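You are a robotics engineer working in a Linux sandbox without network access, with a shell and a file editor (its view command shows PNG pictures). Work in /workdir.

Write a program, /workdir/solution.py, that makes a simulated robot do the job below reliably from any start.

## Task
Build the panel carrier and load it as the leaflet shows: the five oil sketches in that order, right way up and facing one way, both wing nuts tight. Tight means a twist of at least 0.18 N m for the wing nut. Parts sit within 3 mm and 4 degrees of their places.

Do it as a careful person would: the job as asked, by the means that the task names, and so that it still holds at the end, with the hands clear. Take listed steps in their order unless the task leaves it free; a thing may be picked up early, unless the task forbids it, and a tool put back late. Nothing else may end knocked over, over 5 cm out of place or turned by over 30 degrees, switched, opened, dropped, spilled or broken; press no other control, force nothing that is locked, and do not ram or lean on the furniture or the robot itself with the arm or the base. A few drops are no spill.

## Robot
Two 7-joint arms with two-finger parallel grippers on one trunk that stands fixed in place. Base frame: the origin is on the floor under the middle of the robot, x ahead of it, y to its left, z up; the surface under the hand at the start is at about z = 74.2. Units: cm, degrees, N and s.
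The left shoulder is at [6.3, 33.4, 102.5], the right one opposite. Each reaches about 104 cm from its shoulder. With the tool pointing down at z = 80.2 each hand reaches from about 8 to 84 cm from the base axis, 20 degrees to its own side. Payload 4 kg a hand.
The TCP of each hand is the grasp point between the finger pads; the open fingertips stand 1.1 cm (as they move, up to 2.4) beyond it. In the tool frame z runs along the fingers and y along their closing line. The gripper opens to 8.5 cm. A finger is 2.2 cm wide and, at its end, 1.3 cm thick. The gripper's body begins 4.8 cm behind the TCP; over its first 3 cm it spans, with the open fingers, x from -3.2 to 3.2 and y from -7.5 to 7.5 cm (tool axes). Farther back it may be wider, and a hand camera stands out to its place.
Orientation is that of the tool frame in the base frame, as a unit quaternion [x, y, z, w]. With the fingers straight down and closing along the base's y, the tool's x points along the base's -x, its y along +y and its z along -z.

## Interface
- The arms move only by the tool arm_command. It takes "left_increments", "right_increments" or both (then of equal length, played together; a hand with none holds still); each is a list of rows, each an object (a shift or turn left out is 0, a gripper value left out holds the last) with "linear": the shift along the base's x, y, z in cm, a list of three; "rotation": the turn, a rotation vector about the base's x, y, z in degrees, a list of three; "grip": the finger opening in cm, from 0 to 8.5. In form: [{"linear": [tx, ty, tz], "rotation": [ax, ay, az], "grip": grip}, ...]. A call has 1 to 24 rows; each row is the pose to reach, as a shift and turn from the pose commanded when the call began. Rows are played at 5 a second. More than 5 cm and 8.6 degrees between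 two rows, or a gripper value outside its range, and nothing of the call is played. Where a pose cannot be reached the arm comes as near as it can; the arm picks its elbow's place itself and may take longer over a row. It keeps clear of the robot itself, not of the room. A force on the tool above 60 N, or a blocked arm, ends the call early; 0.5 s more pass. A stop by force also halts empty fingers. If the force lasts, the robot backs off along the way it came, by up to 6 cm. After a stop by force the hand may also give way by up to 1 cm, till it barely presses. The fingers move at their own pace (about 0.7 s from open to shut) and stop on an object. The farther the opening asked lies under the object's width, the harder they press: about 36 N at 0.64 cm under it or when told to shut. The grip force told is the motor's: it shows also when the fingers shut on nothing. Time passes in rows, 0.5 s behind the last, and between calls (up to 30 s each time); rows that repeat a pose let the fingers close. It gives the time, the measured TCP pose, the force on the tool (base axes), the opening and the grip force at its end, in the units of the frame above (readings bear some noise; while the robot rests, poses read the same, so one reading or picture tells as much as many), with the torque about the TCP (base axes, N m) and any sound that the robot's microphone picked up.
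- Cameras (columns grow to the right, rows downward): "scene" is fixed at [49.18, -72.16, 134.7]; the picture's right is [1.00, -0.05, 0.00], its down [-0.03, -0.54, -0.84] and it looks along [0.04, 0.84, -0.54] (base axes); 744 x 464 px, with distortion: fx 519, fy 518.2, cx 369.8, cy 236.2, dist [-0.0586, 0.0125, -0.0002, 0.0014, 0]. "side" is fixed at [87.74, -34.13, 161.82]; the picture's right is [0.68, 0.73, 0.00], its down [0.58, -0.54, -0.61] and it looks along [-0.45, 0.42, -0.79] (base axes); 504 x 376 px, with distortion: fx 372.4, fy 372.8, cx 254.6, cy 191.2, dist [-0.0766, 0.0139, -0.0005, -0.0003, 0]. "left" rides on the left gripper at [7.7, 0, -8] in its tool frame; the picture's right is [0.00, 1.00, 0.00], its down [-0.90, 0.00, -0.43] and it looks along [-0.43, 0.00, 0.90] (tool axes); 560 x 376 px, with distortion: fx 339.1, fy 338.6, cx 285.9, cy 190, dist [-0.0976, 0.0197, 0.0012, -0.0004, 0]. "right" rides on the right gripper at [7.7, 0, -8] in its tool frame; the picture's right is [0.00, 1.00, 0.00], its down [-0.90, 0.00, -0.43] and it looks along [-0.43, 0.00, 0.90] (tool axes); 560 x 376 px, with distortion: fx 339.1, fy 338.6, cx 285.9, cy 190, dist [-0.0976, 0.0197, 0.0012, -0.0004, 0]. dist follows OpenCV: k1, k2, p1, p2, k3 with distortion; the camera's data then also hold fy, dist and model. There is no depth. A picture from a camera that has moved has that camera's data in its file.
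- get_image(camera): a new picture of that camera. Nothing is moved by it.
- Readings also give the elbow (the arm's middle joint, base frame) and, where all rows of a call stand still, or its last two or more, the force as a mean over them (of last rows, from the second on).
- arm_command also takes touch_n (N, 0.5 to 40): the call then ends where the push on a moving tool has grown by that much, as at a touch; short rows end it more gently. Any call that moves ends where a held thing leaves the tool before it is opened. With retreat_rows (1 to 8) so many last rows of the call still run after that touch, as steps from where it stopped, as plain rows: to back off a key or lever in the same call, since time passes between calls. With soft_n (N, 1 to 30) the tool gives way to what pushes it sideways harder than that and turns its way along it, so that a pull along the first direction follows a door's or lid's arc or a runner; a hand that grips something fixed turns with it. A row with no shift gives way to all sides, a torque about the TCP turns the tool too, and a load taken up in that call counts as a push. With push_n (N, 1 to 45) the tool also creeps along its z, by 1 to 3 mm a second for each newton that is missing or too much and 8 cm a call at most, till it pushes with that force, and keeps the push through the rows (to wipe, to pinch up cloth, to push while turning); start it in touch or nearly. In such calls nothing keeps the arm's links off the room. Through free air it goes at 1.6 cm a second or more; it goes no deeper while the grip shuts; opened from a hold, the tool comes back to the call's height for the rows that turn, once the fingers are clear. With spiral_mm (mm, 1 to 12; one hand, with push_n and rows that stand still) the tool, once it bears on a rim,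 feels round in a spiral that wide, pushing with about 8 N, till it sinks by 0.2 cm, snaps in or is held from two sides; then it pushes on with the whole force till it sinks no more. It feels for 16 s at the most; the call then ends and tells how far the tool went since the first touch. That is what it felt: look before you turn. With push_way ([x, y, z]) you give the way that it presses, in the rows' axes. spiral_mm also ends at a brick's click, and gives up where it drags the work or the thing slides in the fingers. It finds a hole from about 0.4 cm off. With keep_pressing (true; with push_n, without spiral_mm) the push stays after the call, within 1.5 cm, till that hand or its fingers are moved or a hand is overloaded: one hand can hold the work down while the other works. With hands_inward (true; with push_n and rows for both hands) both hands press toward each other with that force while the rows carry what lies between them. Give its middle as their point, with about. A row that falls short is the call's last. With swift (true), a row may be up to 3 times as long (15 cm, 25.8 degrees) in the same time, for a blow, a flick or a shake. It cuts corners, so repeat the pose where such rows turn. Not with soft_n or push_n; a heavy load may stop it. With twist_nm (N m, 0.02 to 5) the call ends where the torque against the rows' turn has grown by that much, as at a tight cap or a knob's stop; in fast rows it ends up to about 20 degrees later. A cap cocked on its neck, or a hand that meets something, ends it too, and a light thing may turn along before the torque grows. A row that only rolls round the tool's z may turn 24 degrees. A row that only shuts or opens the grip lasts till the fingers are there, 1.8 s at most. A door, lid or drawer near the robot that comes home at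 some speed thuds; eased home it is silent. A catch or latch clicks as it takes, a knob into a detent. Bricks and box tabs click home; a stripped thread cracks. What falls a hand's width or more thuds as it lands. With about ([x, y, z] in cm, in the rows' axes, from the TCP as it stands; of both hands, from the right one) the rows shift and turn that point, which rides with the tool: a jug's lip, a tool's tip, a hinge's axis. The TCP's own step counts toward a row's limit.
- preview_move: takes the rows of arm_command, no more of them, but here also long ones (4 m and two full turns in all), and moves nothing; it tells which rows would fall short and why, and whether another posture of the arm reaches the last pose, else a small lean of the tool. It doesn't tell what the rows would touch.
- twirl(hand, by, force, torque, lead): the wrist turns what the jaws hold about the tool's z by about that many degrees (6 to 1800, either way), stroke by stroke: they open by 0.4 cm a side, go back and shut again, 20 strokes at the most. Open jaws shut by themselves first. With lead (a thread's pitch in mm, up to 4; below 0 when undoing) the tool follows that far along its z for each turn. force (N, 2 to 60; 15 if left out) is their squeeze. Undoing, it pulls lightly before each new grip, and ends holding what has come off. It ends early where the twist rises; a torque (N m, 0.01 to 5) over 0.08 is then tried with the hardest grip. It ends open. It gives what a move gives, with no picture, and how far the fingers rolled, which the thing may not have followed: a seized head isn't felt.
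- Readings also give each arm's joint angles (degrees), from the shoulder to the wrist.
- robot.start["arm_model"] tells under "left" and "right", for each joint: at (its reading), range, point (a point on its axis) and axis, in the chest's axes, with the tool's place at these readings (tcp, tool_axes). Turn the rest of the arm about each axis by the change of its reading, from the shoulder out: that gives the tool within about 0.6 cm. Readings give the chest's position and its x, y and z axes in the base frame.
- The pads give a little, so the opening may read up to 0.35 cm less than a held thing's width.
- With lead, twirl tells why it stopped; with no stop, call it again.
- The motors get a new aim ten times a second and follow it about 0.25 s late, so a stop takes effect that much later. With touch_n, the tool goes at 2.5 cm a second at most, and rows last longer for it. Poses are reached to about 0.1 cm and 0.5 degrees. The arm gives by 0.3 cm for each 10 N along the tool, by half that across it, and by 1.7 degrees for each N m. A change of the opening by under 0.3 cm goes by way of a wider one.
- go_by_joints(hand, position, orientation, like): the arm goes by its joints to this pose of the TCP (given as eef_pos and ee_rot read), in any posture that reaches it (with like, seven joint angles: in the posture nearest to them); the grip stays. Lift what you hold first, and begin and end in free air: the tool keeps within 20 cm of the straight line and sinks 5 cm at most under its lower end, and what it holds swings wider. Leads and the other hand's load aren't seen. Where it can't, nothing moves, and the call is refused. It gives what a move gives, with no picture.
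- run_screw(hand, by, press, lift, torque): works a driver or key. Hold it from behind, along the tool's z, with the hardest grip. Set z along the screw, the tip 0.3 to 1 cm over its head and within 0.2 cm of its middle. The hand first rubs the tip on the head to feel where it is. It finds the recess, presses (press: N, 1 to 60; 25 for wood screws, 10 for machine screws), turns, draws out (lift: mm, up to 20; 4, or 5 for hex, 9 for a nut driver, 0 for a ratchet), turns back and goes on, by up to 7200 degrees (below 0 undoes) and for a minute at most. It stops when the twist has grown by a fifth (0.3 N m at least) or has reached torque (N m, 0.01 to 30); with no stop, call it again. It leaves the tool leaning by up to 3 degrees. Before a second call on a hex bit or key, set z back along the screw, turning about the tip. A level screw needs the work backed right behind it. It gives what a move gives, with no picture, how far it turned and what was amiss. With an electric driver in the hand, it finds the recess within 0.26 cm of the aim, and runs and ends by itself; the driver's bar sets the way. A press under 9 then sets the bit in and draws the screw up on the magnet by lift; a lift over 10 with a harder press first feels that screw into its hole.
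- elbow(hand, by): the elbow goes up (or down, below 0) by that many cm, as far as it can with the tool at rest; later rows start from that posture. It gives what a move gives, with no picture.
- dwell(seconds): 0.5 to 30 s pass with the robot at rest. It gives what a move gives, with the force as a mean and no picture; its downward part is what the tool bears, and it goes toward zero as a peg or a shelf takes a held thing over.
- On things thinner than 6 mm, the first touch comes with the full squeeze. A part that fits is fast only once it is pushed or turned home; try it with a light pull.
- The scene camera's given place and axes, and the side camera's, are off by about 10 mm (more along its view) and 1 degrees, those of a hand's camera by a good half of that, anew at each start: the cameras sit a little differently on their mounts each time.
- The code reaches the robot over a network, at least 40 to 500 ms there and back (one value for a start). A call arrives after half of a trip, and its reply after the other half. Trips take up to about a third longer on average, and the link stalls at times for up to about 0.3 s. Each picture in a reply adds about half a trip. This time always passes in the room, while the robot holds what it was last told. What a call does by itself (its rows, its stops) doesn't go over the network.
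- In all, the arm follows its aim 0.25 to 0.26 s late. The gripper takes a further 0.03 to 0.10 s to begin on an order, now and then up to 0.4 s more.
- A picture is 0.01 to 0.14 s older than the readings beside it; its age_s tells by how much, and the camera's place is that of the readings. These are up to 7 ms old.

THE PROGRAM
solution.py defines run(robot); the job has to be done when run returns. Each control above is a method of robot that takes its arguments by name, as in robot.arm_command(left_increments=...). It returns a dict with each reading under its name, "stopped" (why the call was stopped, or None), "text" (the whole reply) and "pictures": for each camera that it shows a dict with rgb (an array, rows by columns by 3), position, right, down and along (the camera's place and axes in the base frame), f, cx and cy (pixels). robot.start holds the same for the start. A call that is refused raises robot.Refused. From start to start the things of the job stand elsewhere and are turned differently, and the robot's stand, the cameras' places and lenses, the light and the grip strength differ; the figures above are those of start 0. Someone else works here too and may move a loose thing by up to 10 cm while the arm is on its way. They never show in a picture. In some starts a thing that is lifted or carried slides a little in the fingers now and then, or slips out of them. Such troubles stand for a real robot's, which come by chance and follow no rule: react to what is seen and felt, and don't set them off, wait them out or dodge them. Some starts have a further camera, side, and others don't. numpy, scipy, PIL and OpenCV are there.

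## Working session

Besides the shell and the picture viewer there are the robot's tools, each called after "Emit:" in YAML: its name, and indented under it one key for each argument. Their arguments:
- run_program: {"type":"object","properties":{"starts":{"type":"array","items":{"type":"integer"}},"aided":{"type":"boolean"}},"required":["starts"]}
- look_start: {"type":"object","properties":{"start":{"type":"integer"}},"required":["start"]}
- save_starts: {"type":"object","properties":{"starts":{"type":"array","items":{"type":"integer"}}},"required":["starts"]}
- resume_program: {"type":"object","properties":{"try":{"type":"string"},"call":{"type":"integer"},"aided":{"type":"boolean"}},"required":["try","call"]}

Start 0 reads:
t: 0.0
left_eef_pos: [46.7, 39.56, 104.18]
left_ee_rot: [0.001, 1.0, 0.0, 0.0]
left_ft_force: [0.0, -0.5, -1.1]
left_wrist_torque: [0.01, 0.01, 0.03]
left_width: 8.52
left_grasp_force: 0.2
left_joint angles: [36.7, 23.2, 67.0, 91.5, -21.6, 79.7, -147.5]
left_elbow: [20.37, 23.37, 140.85]
right_eef_pos: [45.1, -8.98, 105.77]
right_ee_rot: [0.0, 1.0, 0.0, 0.0]
right_ft_force: [0.2, 0.2, 0.2]
right_wrist_torque: [0.01, -0.02, 0.0]
right_width: 8.52
right_grasp_force: 0.0
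right_joint angles: [16.1, 22.6, -23.4, 78.0, 8.9, 81.2, 140.7]
right_elbow: [21.38, -29.47, 141.29]
chest position: [-0.01, 0.0, 102.48]
chest axes: [[1.0, -0.0004, 0.0], [0.0004, 1.0, 0.0], [0.0, 0.0, 1.0]]
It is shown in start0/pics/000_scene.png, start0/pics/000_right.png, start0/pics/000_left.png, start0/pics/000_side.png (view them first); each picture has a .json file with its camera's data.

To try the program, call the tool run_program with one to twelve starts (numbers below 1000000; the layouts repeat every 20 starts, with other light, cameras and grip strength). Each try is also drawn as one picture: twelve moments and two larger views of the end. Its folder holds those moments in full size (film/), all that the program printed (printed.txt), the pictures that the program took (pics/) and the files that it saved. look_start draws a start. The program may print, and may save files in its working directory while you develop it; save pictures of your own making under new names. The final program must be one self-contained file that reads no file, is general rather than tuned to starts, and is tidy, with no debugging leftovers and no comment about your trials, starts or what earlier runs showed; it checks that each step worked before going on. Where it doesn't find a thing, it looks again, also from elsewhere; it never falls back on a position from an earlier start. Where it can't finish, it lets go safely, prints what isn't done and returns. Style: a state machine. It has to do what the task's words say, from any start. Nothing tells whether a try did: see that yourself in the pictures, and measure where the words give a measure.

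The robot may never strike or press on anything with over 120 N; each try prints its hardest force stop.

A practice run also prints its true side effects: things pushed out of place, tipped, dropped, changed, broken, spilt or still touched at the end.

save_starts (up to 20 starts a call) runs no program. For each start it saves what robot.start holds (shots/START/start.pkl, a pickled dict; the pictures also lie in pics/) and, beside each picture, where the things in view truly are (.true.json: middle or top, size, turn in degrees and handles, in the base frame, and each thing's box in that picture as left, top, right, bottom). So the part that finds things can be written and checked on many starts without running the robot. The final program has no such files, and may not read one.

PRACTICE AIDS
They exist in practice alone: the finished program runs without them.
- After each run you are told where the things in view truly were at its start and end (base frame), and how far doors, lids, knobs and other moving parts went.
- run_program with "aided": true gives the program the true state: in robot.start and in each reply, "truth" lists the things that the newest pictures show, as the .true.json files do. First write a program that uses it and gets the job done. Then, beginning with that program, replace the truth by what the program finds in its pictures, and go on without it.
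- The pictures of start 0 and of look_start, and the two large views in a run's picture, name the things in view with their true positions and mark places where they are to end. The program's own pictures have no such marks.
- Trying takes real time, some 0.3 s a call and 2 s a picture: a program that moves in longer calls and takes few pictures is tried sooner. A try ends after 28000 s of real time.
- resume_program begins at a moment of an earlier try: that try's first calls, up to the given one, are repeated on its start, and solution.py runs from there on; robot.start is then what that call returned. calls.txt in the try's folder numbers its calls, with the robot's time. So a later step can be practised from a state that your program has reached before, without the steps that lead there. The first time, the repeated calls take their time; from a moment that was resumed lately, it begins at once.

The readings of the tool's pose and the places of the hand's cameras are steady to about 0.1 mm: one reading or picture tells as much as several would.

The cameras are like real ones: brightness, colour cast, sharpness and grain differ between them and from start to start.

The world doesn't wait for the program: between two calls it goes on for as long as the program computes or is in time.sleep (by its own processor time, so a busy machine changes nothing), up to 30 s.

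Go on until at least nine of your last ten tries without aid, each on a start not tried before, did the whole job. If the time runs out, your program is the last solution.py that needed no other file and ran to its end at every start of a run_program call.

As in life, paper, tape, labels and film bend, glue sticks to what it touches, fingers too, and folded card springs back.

```bash
cd /workdir; ls -laR . | head -50; for f in start0/pics/*.json; do echo $f; cat $f; echo; done; nproc; free -g; python3 -c "import cv2, scipy, numpy; print(cv2.__version__, scipy.__version__, numpy.__version__)"; pip list 2>/dev/null
```

```text
.:
total 16
drwxr-xr-x  4 agent agent 4096 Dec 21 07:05 .
drwxr-xr-x 22 root  root  4096 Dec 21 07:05 ..
drwxr-xr-x  2 agent agent 4096 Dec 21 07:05 pics
drwxr-xr-x  3 agent agent 4096 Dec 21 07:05 start0

./pics:
total 8
drwxr-xr-x 2 agent agent 4096 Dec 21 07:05 .
drwxr-xr-x 4 agent agent 4096 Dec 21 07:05 ..

./start0:
total 12
drwxr-xr-x 3 agent agent 4096 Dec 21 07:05 .
drwxr-xr-x 4 agent agent 4096 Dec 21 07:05 ..
drwxr-xr-x 2 agent agent 4096 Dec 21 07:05 pics

./start0/pics:
total 1348
drwxr-xr-x 2 agent agent   4096 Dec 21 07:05 .
drwxr-xr-x 3 agent agent   4096 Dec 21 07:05 ..
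-rw-r--r-- 1 agent agent    267 Jan  1  1970 000_left.json
-rw-r--r-- 1 agent agent 264729 Jan  1  1970 000_left.png
-rw-r--r-- 1 agent agent    269 Jan  1  1970 000_right.json
-rw-r--r-- 1 agent agent 293204 Jan  1  1970 000_right.png
-rw-r--r-- 1 agent agent    273 Jan  1  1970 000_scene.json
-rw-r--r-- 1 agent agent 490594 Jan  1  1970 000_scene.png
-rw-r--r-- 1 agent agent    275 Jan  1  1970 000_side.json
-rw-r--r-- 1 agent agent 301594 Jan  1  1970 000_side.png
start0/pics/000_left.json
{"position": [39.08, 39.53, 112.13], "right": [-0.0002, 1.0, -0.0001], "down": [0.9029, 0.0002, 0.43], "along": [0.43, -0.0, -0.9029], "f": 339.1, "cx": 285.9, "cy": 190.0, "fy": 338.6, "dist": [-0.0976, 0.0197, 0.0012, -0.0004, 0], "model": "radial", "age_s": 0.018}
start0/pics/000_right.json
{"position": [37.46, -9.03, 113.72], "right": [-0.0006, 1.0, -0.0001], "down": [0.9028, 0.0005, 0.43], "along": [0.43, 0.0002, -0.9028], "f": 339.1, "cx": 285.9, "cy": 190.0, "fy": 338.6, "dist": [-0.0976, 0.0197, 0.0012, -0.0004, 0], "model": "radial", "age_s": 0.021}
start0/pics/000_scene.json
{"position": [49.18, -72.16, 134.7], "right": [0.9989, -0.046, 0.0], "down": [-0.025, -0.5439, -0.8388], "along": [0.0386, 0.8379, -0.5444], "f": 519.0, "cx": 369.8, "cy": 236.2, "fy": 518.2, "dist": [-0.0586, 0.0125, -0.0002, 0.0014, 0], "model": "radial", "age_s": 0.043}
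start0/pics/000_side.json
{"position": [87.74, -34.13, 161.82], "right": [0.6838, 0.7296, 0.0], "down": [0.578, -0.5418, -0.6102], "along": [-0.4452, 0.4173, -0.7922], "f": 372.4, "cx": 254.6, "cy": 191.2, "fy": 372.8, "dist": [-0.0766, 0.0139, -0.0005, -0.0003, 0], "model": "radial", "age_s": 0.042}
2
               total        used        free      shared  buff/cache   available
Mem:               3           0           3           0           0           3
Swap:              0           0           0
4.12.0 1.16.1 2.3.5
```

View /workdir/start0/pics/000_scene.png

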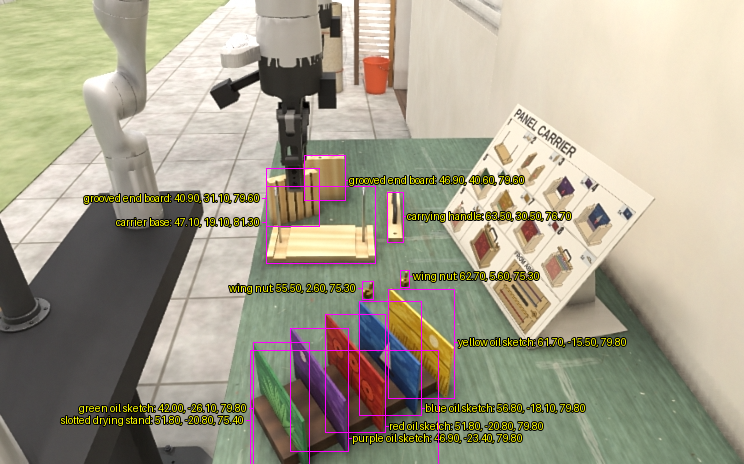

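View /workdir/start0/pics/000_right.png

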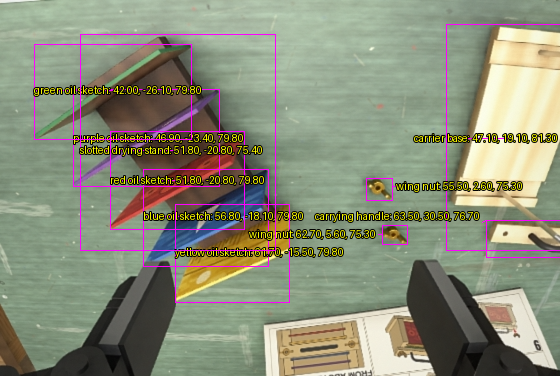

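View /workdir/start0/pics/000_left.png

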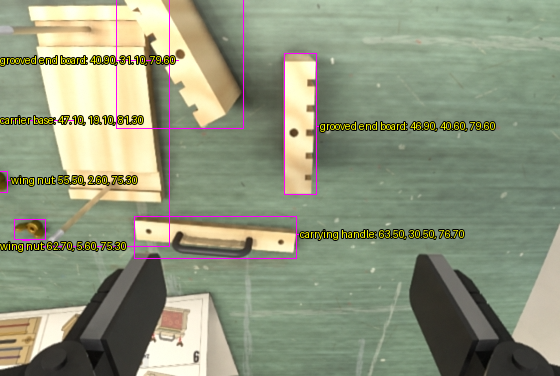

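View /workdir/start0/pics/000_side.png

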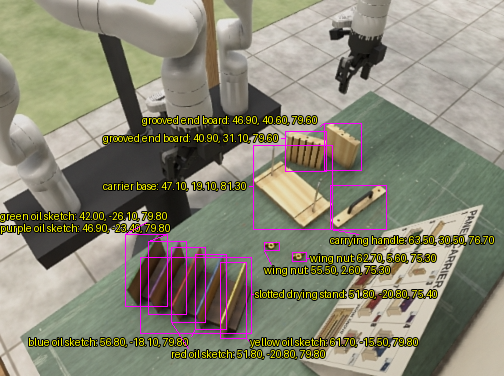

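Emit:
save_starts:
  starts: [0,1,2,3,4,5,6,7,8,9,10,11,12,13,14,15,16,17,18,19]

```text
shots/0: start.pkl, pics/000_scene.true.json, pics/000_right.true.json, pics/000_left.true.json, pics/000_side.true.json
shots/1: start.pkl, pics/000_scene.true.json, pics/000_right.true.json, pics/000_left.true.json, pics/000_side.true.json
shots/2: start.pkl, pics/000_scene.true.json, pics/000_right.true.json, pics/000_left.true.json, pics/000_side.true.json
shots/3: start.pkl, pics/000_scene.true.json, pics/000_right.true.json, pics/000_left.true.json, pics/000_side.true.json
shots/4: start.pkl, pics/000_scene.true.json, pics/000_right.true.json, pics/000_left.true.json, pics/000_side.true.json
shots/5: start.pkl, pics/000_scene.true.json, pics/000_right.true.json, pics/000_left.true.json, pics/000_side.true.json
shots/6: start.pkl, pics/000_scene.true.json, pics/000_right.true.json, pics/000_left.true.json, pics/000_side.true.json
shots/7: start.pkl, pics/000_scene.true.json, pics/000_right.true.json, pics/000_left.true.json, pics/000_side.true.json
shots/8: start.pkl, pics/000_scene.true.json, pics/000_right.true.json, pics/000_left.true.json, pics/000_side.true.json
shots/9: start.pkl, pics/000_scene.true.json, pics/000_right.true.json, pics/000_left.true.json, pics/000_side.true.json
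shots/10: start.pkl, pics/000_scene.true.json, pics/000_right.true.json, pics/000_left.true.json, pics/000_side.true.json
shots/11: start.pkl, pics/000_scene.true.json, pics/000_right.true.json, pics/000_left.true.json, pics/000_side.true.json
shots/12: start.pkl, pics/000_scene.true.json, pics/000_right.true.json, pics/000_left.true.json, pics/000_side.true.json
shots/13: start.pkl, pics/000_scene.true.json, pics/000_right.true.json, pics/000_left.true.json, pics/000_side.true.json
shots/14: start.pkl, pics/000_scene.true.json, pics/000_right.true.json, pics/000_left.true.json, pics/000_side.true.json
shots/15: start.pkl, pics/000_scene.true.json, pics/000_right.true.json, pics/000_left.true.json, pics/000_side.true.json
shots/16: start.pkl, pics/000_scene.true.json, pics/000_right.true.json, pics/000_left.true.json, pics/000_side.true.json
shots/17: start.pkl, pics/000_scene.true.json, pics/000_right.true.json, pics/000_left.true.json, pics/000_side.true.json
shots/18: start.pkl, pics/000_scene.true.json, pics/000_right.true.json, pics/000_left.true.json, pics/000_side.true.json
shots/19: start.pkl, pics/000_scene.true.json, pics/000_right.true.json, pics/000_left.true.json, pics/000_side.true.json
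```

```bash
cd /workdir; ls -R shots/0; cat shots/0/pics/000_scene.true.json; echo; python3 -c "
import pickle
d=pickle.load(open('shots/0/start.pkl','rb'))
for k,v in d.items():
    if k=='pictures':
        for c,p in v.items():
            print(c,{a:(b if a!='rgb' else b.shape) for a,b in p.items()})
    else: print(k,v)
"
```

```text
shots/0:
pics
start.pkl

shots/0/pics:
000_left.json
000_left.png
000_left.true.json
000_right.json
000_right.png
000_right.true.json
000_scene.json
000_scene.png
000_scene.true.json
000_side.json
000_side.png
000_side.true.json
{"time_s": 0.0, "things": [{"name": "carrier base", "centre": [47.1, 19.1, 81.3], "size": [21.6, 11.6, 14.1], "yaw": -2.0, "tilt": 0, "foot_top_z": [74.2, 88.3], "box": [266, 186, 375, 263]}, {"name": "grooved end board", "centre": [40.9, 31.1, 79.6], "size": [2.4, 11.2, 10.9], "yaw": 117.0, "tilt": 0, "foot_top_z": [74.2, 85.1], "box": [266, 168, 319, 226]}, {"name": "grooved end board", "centre": [46.9, 40.6, 79.6], "size": [2.4, 11.2, 10.9], "yaw": -90.0, "tilt": 0, "foot_top_z": [74.2, 85.1], "box": [304, 155, 345, 200]}, {"name": "purple oil sketch", "centre": [46.9, -23.4, 79.8], "size": [15.0, 0.4, 10.0], "yaw": -62.0, "tilt": 0, "foot_top_z": [74.8, 84.8], "box": [290, 328, 348, 451]}, {"name": "blue oil sketch", "centre": [56.8, -18.1, 79.8], "size": [15.0, 0.4, 10.0], "yaw": -62.0, "tilt": 0, "foot_top_z": [74.8, 84.8], "box": [359, 301, 421, 415]}, {"name": "green oil sketch", "centre": [42.0, -26.1, 79.8], "size": [15.0, 0.4, 10.0], "yaw": -62.0, "tilt": 0, "foot_top_z": [74.8, 84.8], "box": [253, 342, 309, 472]}, {"name": "yellow oil sketch", "centre": [61.7, -15.5, 79.8], "size": [15.0, 0.4, 10.0], "yaw": -62.0, "tilt": 0, "foot_top_z": [74.8, 84.8], "box": [388, 289, 454, 398]}, {"name": "red oil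 sketch", "centre": [51.8, -20.8, 79.8], "size": [15.0, 0.4, 10.0], "yaw": -62.0, "tilt": 0, "foot_top_z": [74.8, 84.8], "box": [325, 314, 385, 432]}, {"name": "carrying handle", "centre": [63.5, 30.5, 76.7], "size": [20.8, 3.0, 5.1], "yaw": -95.0, "tilt": 0, "foot_top_z": [74.2, 79.3], "box": [387, 192, 403, 242]}, {"name": "wing nut", "centre": [62.7, 5.6, 75.3], "size": [3.7, 1.7, 2.3], "yaw": -112.0, "tilt": 0, "foot_top_z": [74.2, 76.5], "box": [400, 270, 409, 287]}, {"name": "wing nut", "centre": [55.5, 2.6, 75.3], "size": [3.7, 1.7, 2.3], "yaw": 57.0, "tilt": 0, "foot_top_z": [74.2, 76.5], "box": [362, 281, 373, 299]}, {"name": "slotted drying stand", "centre": [51.8, -20.8, 75.4], "size": [11.0, 27.0, 2.4], "yaw": -62.0, "tilt": 0, "foot_top_z": [74.2, 76.6], "box": [250, 350, 438, 470]}]}
stopped None
text t: 0.0
left_eef_pos: [46.7, 39.56, 104.18]
left_ee_rot: [0.001, 1.0, 0.0, 0.0]
left_ft_force: [0.0, -0.5, -1.1]
left_wrist_torque: [0.01, 0.01, 0.03]
left_width: 8.52
left_grasp_force: 0.2
left_joint angles: [36.7, 23.2, 67.0, 91.5, -21.6, 79.7, -147.5]
left_elbow: [20.37, 23.37, 140.85]
right_eef_pos: [45.1, -8.98, 105.77]
right_ee_rot: [0.0, 1.0, 0.0, 0.0]
right_ft_force: [0.2, 0.2, 0.2]
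right_wrist_torque: [0.01, -0.02, 0.0]
right_width: 8.52
right_grasp_force: 0.0
right_joint angles: [16.1, 22.6, -23.4, 78.0, 8.9, 81.2, 140.7]
right_elbow: [21.38, -29.47, 141.29]
chest position: [-0.01, 0.0, 102.48]
chest axes: [[1.0, -0.0004, 0.0], [0.0004, 1.0, 0.0], [0.0, 0.0, 1.0]]
t 0.0
left_eef_pos [46.7, 39.56, 104.18]
left_ee_rot [0.001, 1.0, 0.0, 0.0]
left_ft_force [0.0, -0.5, -1.1]
left_wrist_torque [0.01, 0.01, 0.03]
left_width 8.52
left_grasp_force 0.2
left_joint angles [36.7, 23.2, 67.0, 91.5, -21.6, 79.7, -147.5]
left_elbow [20.37, 23.37, 140.85]
right_eef_pos [45.1, -8.98, 105.77]
right_ee_rot [0.0, 1.0, 0.0, 0.0]
right_ft_force [0.2, 0.2, 0.2]
right_wrist_torque [0.01, -0.02, 0.0]
right_width 8.52
right_grasp_force 0.0
right_joint angles [16.1, 22.6, -23.4, 78.0, 8.9, 81.2, 140.7]
right_elbow [21.38, -29.47, 141.29]
chest position [-0.01, 0.0, 102.48]
chest axes [[1.0, -0.0004, 0.0], [0.0004, 1.0, 0.0], [0.0, 0.0, 1.0]]
scene {'position': array([ 49.18, -72.16, 134.7 ]), 'right': array([ 0.9989, -0.046 ,  0.    ]), 'down': array([-0.025 , -0.5439, -0.8388]), 'along': array([ 0.0386,  0.8379, -0.5444]), 'f': 519.0, 'cx': 369.8, 'cy': 236.2, 'fy': 518.2, 'dist': array([-0.0586,  0.0125, -0.0002,  0.0014,  0.    ]), 'model': 'radial', 'age_s': 0.043, 'rgb': (464, 744, 3)}
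right {'position': array([ 37.46,  -9.03, 113.72]), 'right': array([-6.e-04,  1.e+00, -1.e-04]), 'down': array([9.028e-01, 5.000e-04, 4.300e-01]), 'along': array([ 4.300e-01,  2.000e-04, -9.028e-01]), 'f': 339.1, 'cx': 285.9, 'cy': 190.0, 'fy': 338.6, 'dist': array([-0.0976,  0.0197,  0.0012, -0.0004,  0.    ]), 'model': 'radial', 'age_s': 0.021, 'rgb': (376, 560, 3)}
left {'position': array([ 39.08,  39.53, 112.13]), 'right': array([-2.e-04,  1.e+00, -1.e-04]), 'down': array([9.029e-01, 2.000e-04, 4.300e-01]), 'along': array([ 0.43  , -0.    , -0.9029]), 'f': 339.1, 'cx': 285.9, 'cy': 190.0, 'fy': 338.6, 'dist': array([-0.0976,  0.0197,  0.0012, -0.0004,  0.    ]), 'model': 'radial', 'age_s': 0.018, 'rgb': (376, 560, 3)}
side {'position': array([ 87.74, -34.13, 161.82]), 'right': array([0.6838, 0.7296, 0.    ]), 'down': array([ 0.578 , -0.5418, -0.6102]), 'along': array([-0.4452,  0.4173, -0.7922]), 'f': 372.4, 'cx': 254.6, 'cy': 191.2, 'fy': 372.8, 'dist': array([-0.0766,  0.0139, -0.0005, -0.0003,  0.    ]), 'model': 'radial', 'age_s': 0.042, 'rgb': (376, 504, 3)}
arm_model {'left': {'at': [36.72, 23.22, 66.98, 91.46, -21.64, 79.75, -147.47], 'range': [[-175.0, 175.0], [-126.0, 126.0], [-175.0, 175.0], [2.0, 145.0], [-175.0, 175.0], [-117.0, 117.0], [-175.0, 175.0]], 'point': [[6.0, 33.0, -12.84], [6.32, 33.43, 0.0], [13.35, 28.98, 19.33], [20.28, 23.5, 38.44], [37.87, 34.0, 34.51], [46.67, 39.58, 32.63], [46.69, 39.57, 15.88]], 'axis': [[0.0, 0.0, -1.0], [0.5979, 0.8016, 0.0], [0.316, -0.2357, 0.919], [-0.4442, 0.8192, 0.3628], [0.8301, 0.5287, -0.1775], [-0.5372, 0.8435, -0.0001], [0.0005, 0.0002, -1.0]], 'slides': [False, False, False, False, False, False, False], 'tcp': [46.69, 39.57, 1.68], 'tool_axes': [[-1.0, 0.0006, -0.0005], [0.0006, 1.0, 0.0002], [0.0005, 0.0002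, -1.0]]}, 'right': {'at': [16.13, 22.57, -23.38, 78.02, 8.86, 81.19, 140.72], 'range': [[-175.0, 175.0], [-126.0, 126.0], [-175.0, 175.0], [2.0, 145.0], [-175.0, 175.0], [-117.0, 117.0], [-175.0, 175.0]], 'point': [[6.0, -33.0, -12.84], [6.15, -33.52, 0.0], [14.08, -31.89, 19.43], [21.45, -29.15, 38.95], [37.01, -15.61, 35.86], [45.11, -8.97, 34.24], [45.1, -8.96, 17.5]], 'axis': [[0.0, 0.0, 1.0], [-0.2778, 0.9606, 0.0], [-0.3686, -0.1066, -0.9234], [-0.607, 0.7799, 0.1523], [-0.7652, -0.6254, 0.1529], [-0.6328, 0.7743, 0.0001], [-0.0002, -0.0002, 1.0]], 'slides': [False, False, False, False, False, False, False], 'tcp': [45.1, -8.95, 3.29], 'tool_axes': [[-1.0, 0.0004, -0.0002], [0.0004, 1.0, 0.0002], [0.0002, 0.0002, -1.0]]}}
```

```bash
cd /workdir; mkdir -p dev view; cat > dev/mont.py <<'E'
import pickle, numpy as np, cv2
S=[pickle.load(open(f'shots/{i}/start.pkl','rb')) for i in range(20)]
for i,s in enumerate(S):
    print(i, list(s['pictures']), s['left_eef_pos'], s['right_eef_pos'], s['chest position'], [(c,p['rgb'].shape[:2],p['f'], np.round(p['position'],0).tolist()) for c,p in s['pictures'].items()])
for k in range(0,20,4):
    ims=[cv2.resize(S[i]['pictures']['scene']['rgb'],(744,464)) for i in range(k,k+4)]
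    m=np.vstack([np.hstack(ims[:2]),np.hstack(ims[2:])])
    cv2.imwrite(f'view/scene{k}.png',m[...,::-1])
im=S[0]['pictures']['scene']['rgb'][90:350,430:670]
cv2.imwrite('view/leaf0.png',cv2.resize(im,None,fx=4,fy=4,interpolation=cv2.INTER_CUBIC)[...,::-1])
E
python3 dev/mont.py
```

```text
0 ['scene', 'right', 'left', 'side'] [46.7, 39.56, 104.18] [45.1, -8.98, 105.77] [-0.01, 0.0, 102.48] [('scene', (464, 744), 519.0, [49.0, -72.0, 135.0]), ('right', (376, 560), 339.1, [37.0, -9.0, 114.0]), ('left', (376, 560), 339.1, [39.0, 40.0, 112.0]), ('side', (376, 504), 372.4, [88.0, -34.0, 162.0])]
1 ['scene', 'right', 'left', 'side'] [50.0, 21.18, 103.16] [50.7, -19.54, 103.58] [0.01, 0.01, 102.47] [('scene', (464, 744), 493.8, [86.0, 62.0, 140.0]), ('right', (376, 560), 339.1, [43.0, -19.0, 112.0]), ('left', (376, 560), 339.1, [42.0, 21.0, 111.0]), ('side', (376, 504), 469.2, [12.0, -126.0, 182.0])]
2 ['scene', 'right', 'left', 'side'] [42.65, 17.21, 108.42] [46.57, -28.04, 102.91] [-0.01, -0.01, 102.48] [('scene', (464, 744), 596.8, [12.0, 71.0, 139.0]), ('right', (376, 560), 339.1, [39.0, -28.0, 111.0]), ('left', (376, 560), 339.1, [35.0, 17.0, 116.0]), ('side', (376, 504), 469.2, [84.0, 92.0, 157.0])]
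3 ['scene', 'right', 'left', 'side'] [52.38, 14.47, 100.89] [48.94, -23.67, 103.01] [0.01, 0.0, 102.47] [('scene', (464, 744), 534.6, [-4.0, 27.0, 164.0]), ('right', (376, 560), 339.1, [41.0, -24.0, 111.0]), ('left', (376, 560), 339.1, [45.0, 14.0, 109.0]), ('side', (376, 504), 440.2, [-3.0, -69.0, 192.0])]
4 ['scene', 'right', 'left', 'side'] [50.31, 20.5, 101.1] [49.95, -21.44, 106.07] [-0.0, -0.01, 102.48] [('scene', (464, 744), 529.7, [16.0, 74.0, 136.0]), ('right', (376, 560), 339.1, [42.0, -22.0, 114.0]), ('left', (376, 560), 339.1, [43.0, 20.0, 109.0]), ('side', (376, 504), 408.5, [21.0, -68.0, 136.0])]
5 ['scene', 'right', 'left', 'side'] [48.73, 24.1, 100.1] [43.09, -16.04, 106.37] [0.02, -0.0, 102.49] [('scene', (464, 744), 596.8, [13.0, 103.0, 153.0]), ('right', (376, 560), 339.1, [35.0, -16.0, 114.0]), ('left', (376, 560), 339.1, [41.0, 24.0, 108.0]), ('side', (376, 504), 449.7, [28.0, -72.0, 135.0])]
6 ['scene', 'right', 'left', 'side'] [54.27, 2.59, 108.23] [50.65, -49.92, 103.8] [0.01, 0.0, 102.47] [('scene', (464, 744), 507.0, [9.0, -82.0, 140.0]), ('right', (376, 560), 339.1, [43.0, -50.0, 112.0]), ('left', (376, 560), 339.1, [47.0, 3.0, 116.0]), ('side', (376, 504), 389.7, [37.0, 61.0, 140.0])]
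7 ['scene', 'right', 'left', 'side'] [50.49, 20.12, 99.5] [55.0, -30.12, 98.66] [-0.03, 0.01, 102.48] [('scene', (464, 744), 430.4, [74.0, 47.0, 158.0]), ('right', (376, 560), 339.1, [47.0, -30.0, 106.0]), ('left', (376, 560), 339.1, [43.0, 20.0, 107.0]), ('side', (376, 504), 352.9, [17.0, 4.0, 177.0])]
8 ['scene', 'right', 'left', 'side'] [45.32, 7.7, 104.74] [47.26, -26.85, 108.12] [0.0, 0.0, 102.49] [('scene', (464, 744), 573.5, [77.0, 48.0, 159.0]), ('right', (376, 560), 339.1, [40.0, -27.0, 116.0]), ('left', (376, 560), 339.1, [38.0, 8.0, 113.0]), ('side', (376, 504), 469.2, [25.0, 75.0, 185.0])]
9 ['scene', 'right', 'left', 'side'] [42.6, 17.34, 107.56] [51.07, -18.53, 98.92] [0.01, -0.02, 102.48] [('scene', (464, 744), 596.8, [75.0, 88.0, 173.0]), ('right', (376, 560), 339.1, [43.0, -19.0, 107.0]), ('left', (376, 560), 339.1, [35.0, 17.0, 116.0]), ('side', (376, 504), 469.2, [-1.0, -156.0, 231.0])]
10 ['scene', 'right', 'left', 'side'] [45.31, 7.86, 105.77] [55.74, -38.73, 102.07] [-0.0, -0.0, 102.47] [('scene', (464, 744), 596.8, [12.0, 62.0, 139.0]), ('right', (376, 560), 339.1, [48.0, -39.0, 110.0]), ('left', (376, 560), 339.1, [38.0, 8.0, 114.0]), ('side', (376, 504), 469.2, [-11.0, -185.0, 203.0])]
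11 ['scene', 'right', 'left', 'side'] [49.72, 21.94, 104.83] [48.54, -31.02, 99.6] [-0.01, 0.01, 102.47] [('scene', (464, 744), 487.5, [89.0, 41.0, 157.0]), ('right', (376, 560), 339.1, [41.0, -31.0, 108.0]), ('left', (376, 560), 339.1, [42.0, 22.0, 113.0]), ('side', (376, 504), 469.2, [20.0, -103.0, 213.0])]
12 ['scene', 'right', 'left', 'side'] [53.08, 11.63, 100.93] [50.26, -41.17, 107.72] [-0.01, 0.0, 102.49] [('scene', (464, 744), 596.8, [-14.0, 51.0, 197.0]), ('right', (376, 560), 339.1, [42.0, -41.0, 116.0]), ('left', (376, 560), 339.1, [45.0, 12.0, 109.0]), ('side', (376, 504), 469.2, [-32.0, -56.0, 193.0])]
13 ['scene', 'right', 'left', 'side'] [45.01, 30.5, 106.89] [44.91, -9.88, 108.05] [-0.0, 0.02, 102.47] [('scene', (464, 744), 515.7, [25.0, -61.0, 142.0]), ('right', (376, 560), 339.1, [37.0, -10.0, 116.0]), ('left', (376, 560), 339.1, [37.0, 31.0, 115.0]), ('side', (376, 504), 370.7, [76.0, 69.0, 142.0])]
14 ['scene', 'right', 'left', 'side'] [51.37, 17.7, 99.87] [47.54, -26.37, 104.75] [0.0, -0.01, 102.48] [('scene', (464, 744), 596.8, [69.0, -103.0, 151.0]), ('right', (376, 560), 339.1, [40.0, -26.0, 113.0]), ('left', (376, 560), 339.1, [44.0, 18.0, 108.0]), ('side', (376, 504), 457.7, [3.0, -13.0, 170.0])]
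15 ['scene', 'right', 'left', 'side'] [43.84, 13.93, 107.86] [46.62, -27.95, 106.38] [0.01, 0.01, 102.47] [('scene', (464, 744), 467.4, [67.0, 56.0, 143.0]), ('right', (376, 560), 339.1, [39.0, -28.0, 114.0]), ('left', (376, 560), 339.1, [36.0, 14.0, 116.0]), ('side', (376, 504), 367.1, [24.0, 6.0, 174.0])]
16 ['scene', 'right', 'left', 'side'] [48.92, 23.67, 100.77] [48.84, -23.85, 105.0] [0.01, 0.02, 102.48] [('scene', (464, 744), 554.5, [87.0, -63.0, 142.0]), ('right', (376, 560), 339.1, [41.0, -24.0, 113.0]), ('left', (376, 560), 339.1, [41.0, 24.0, 109.0]), ('side', (376, 504), 382.5, [14.0, 3.0, 176.0])]
17 ['scene', 'right', 'left', 'side'] [48.96, 23.54, 102.86] [48.33, -24.86, 99.86] [0.0, 0.01, 102.48] [('scene', (464, 744), 443.9, [93.0, -53.0, 155.0]), ('right', (376, 560), 339.1, [41.0, -25.0, 108.0]), ('left', (376, 560), 339.1, [41.0, 24.0, 111.0]), ('side', (376, 504), 450.4, [25.0, 1.0, 177.0])]
18 ['scene', 'right', 'left', 'side'] [48.08, 31.79, 101.81] [52.08, -15.5, 98.58] [-0.0, -0.01, 102.48] [('scene', (464, 744), 452.7, [77.0, -36.0, 162.0]), ('right', (376, 560), 339.1, [44.0, -16.0, 107.0]), ('left', (376, 560), 339.1, [40.0, 32.0, 110.0]), ('side', (376, 504), 438.9, [21.0, 47.0, 162.0])]
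19 ['scene', 'right', 'left', 'side'] [53.47, 9.56, 102.34] [45.16, -35.91, 102.93] [0.01, -0.0, 102.48] [('scene', (464, 744), 596.8, [-53.0, -104.0, 181.0]), ('right', (376, 560), 339.1, [38.0, -36.0, 111.0]), ('left', (376, 560), 339.1, [46.0, 10.0, 110.0]), ('side', (376, 504), 438.8, [15.0, -76.0, 140.0])]
```

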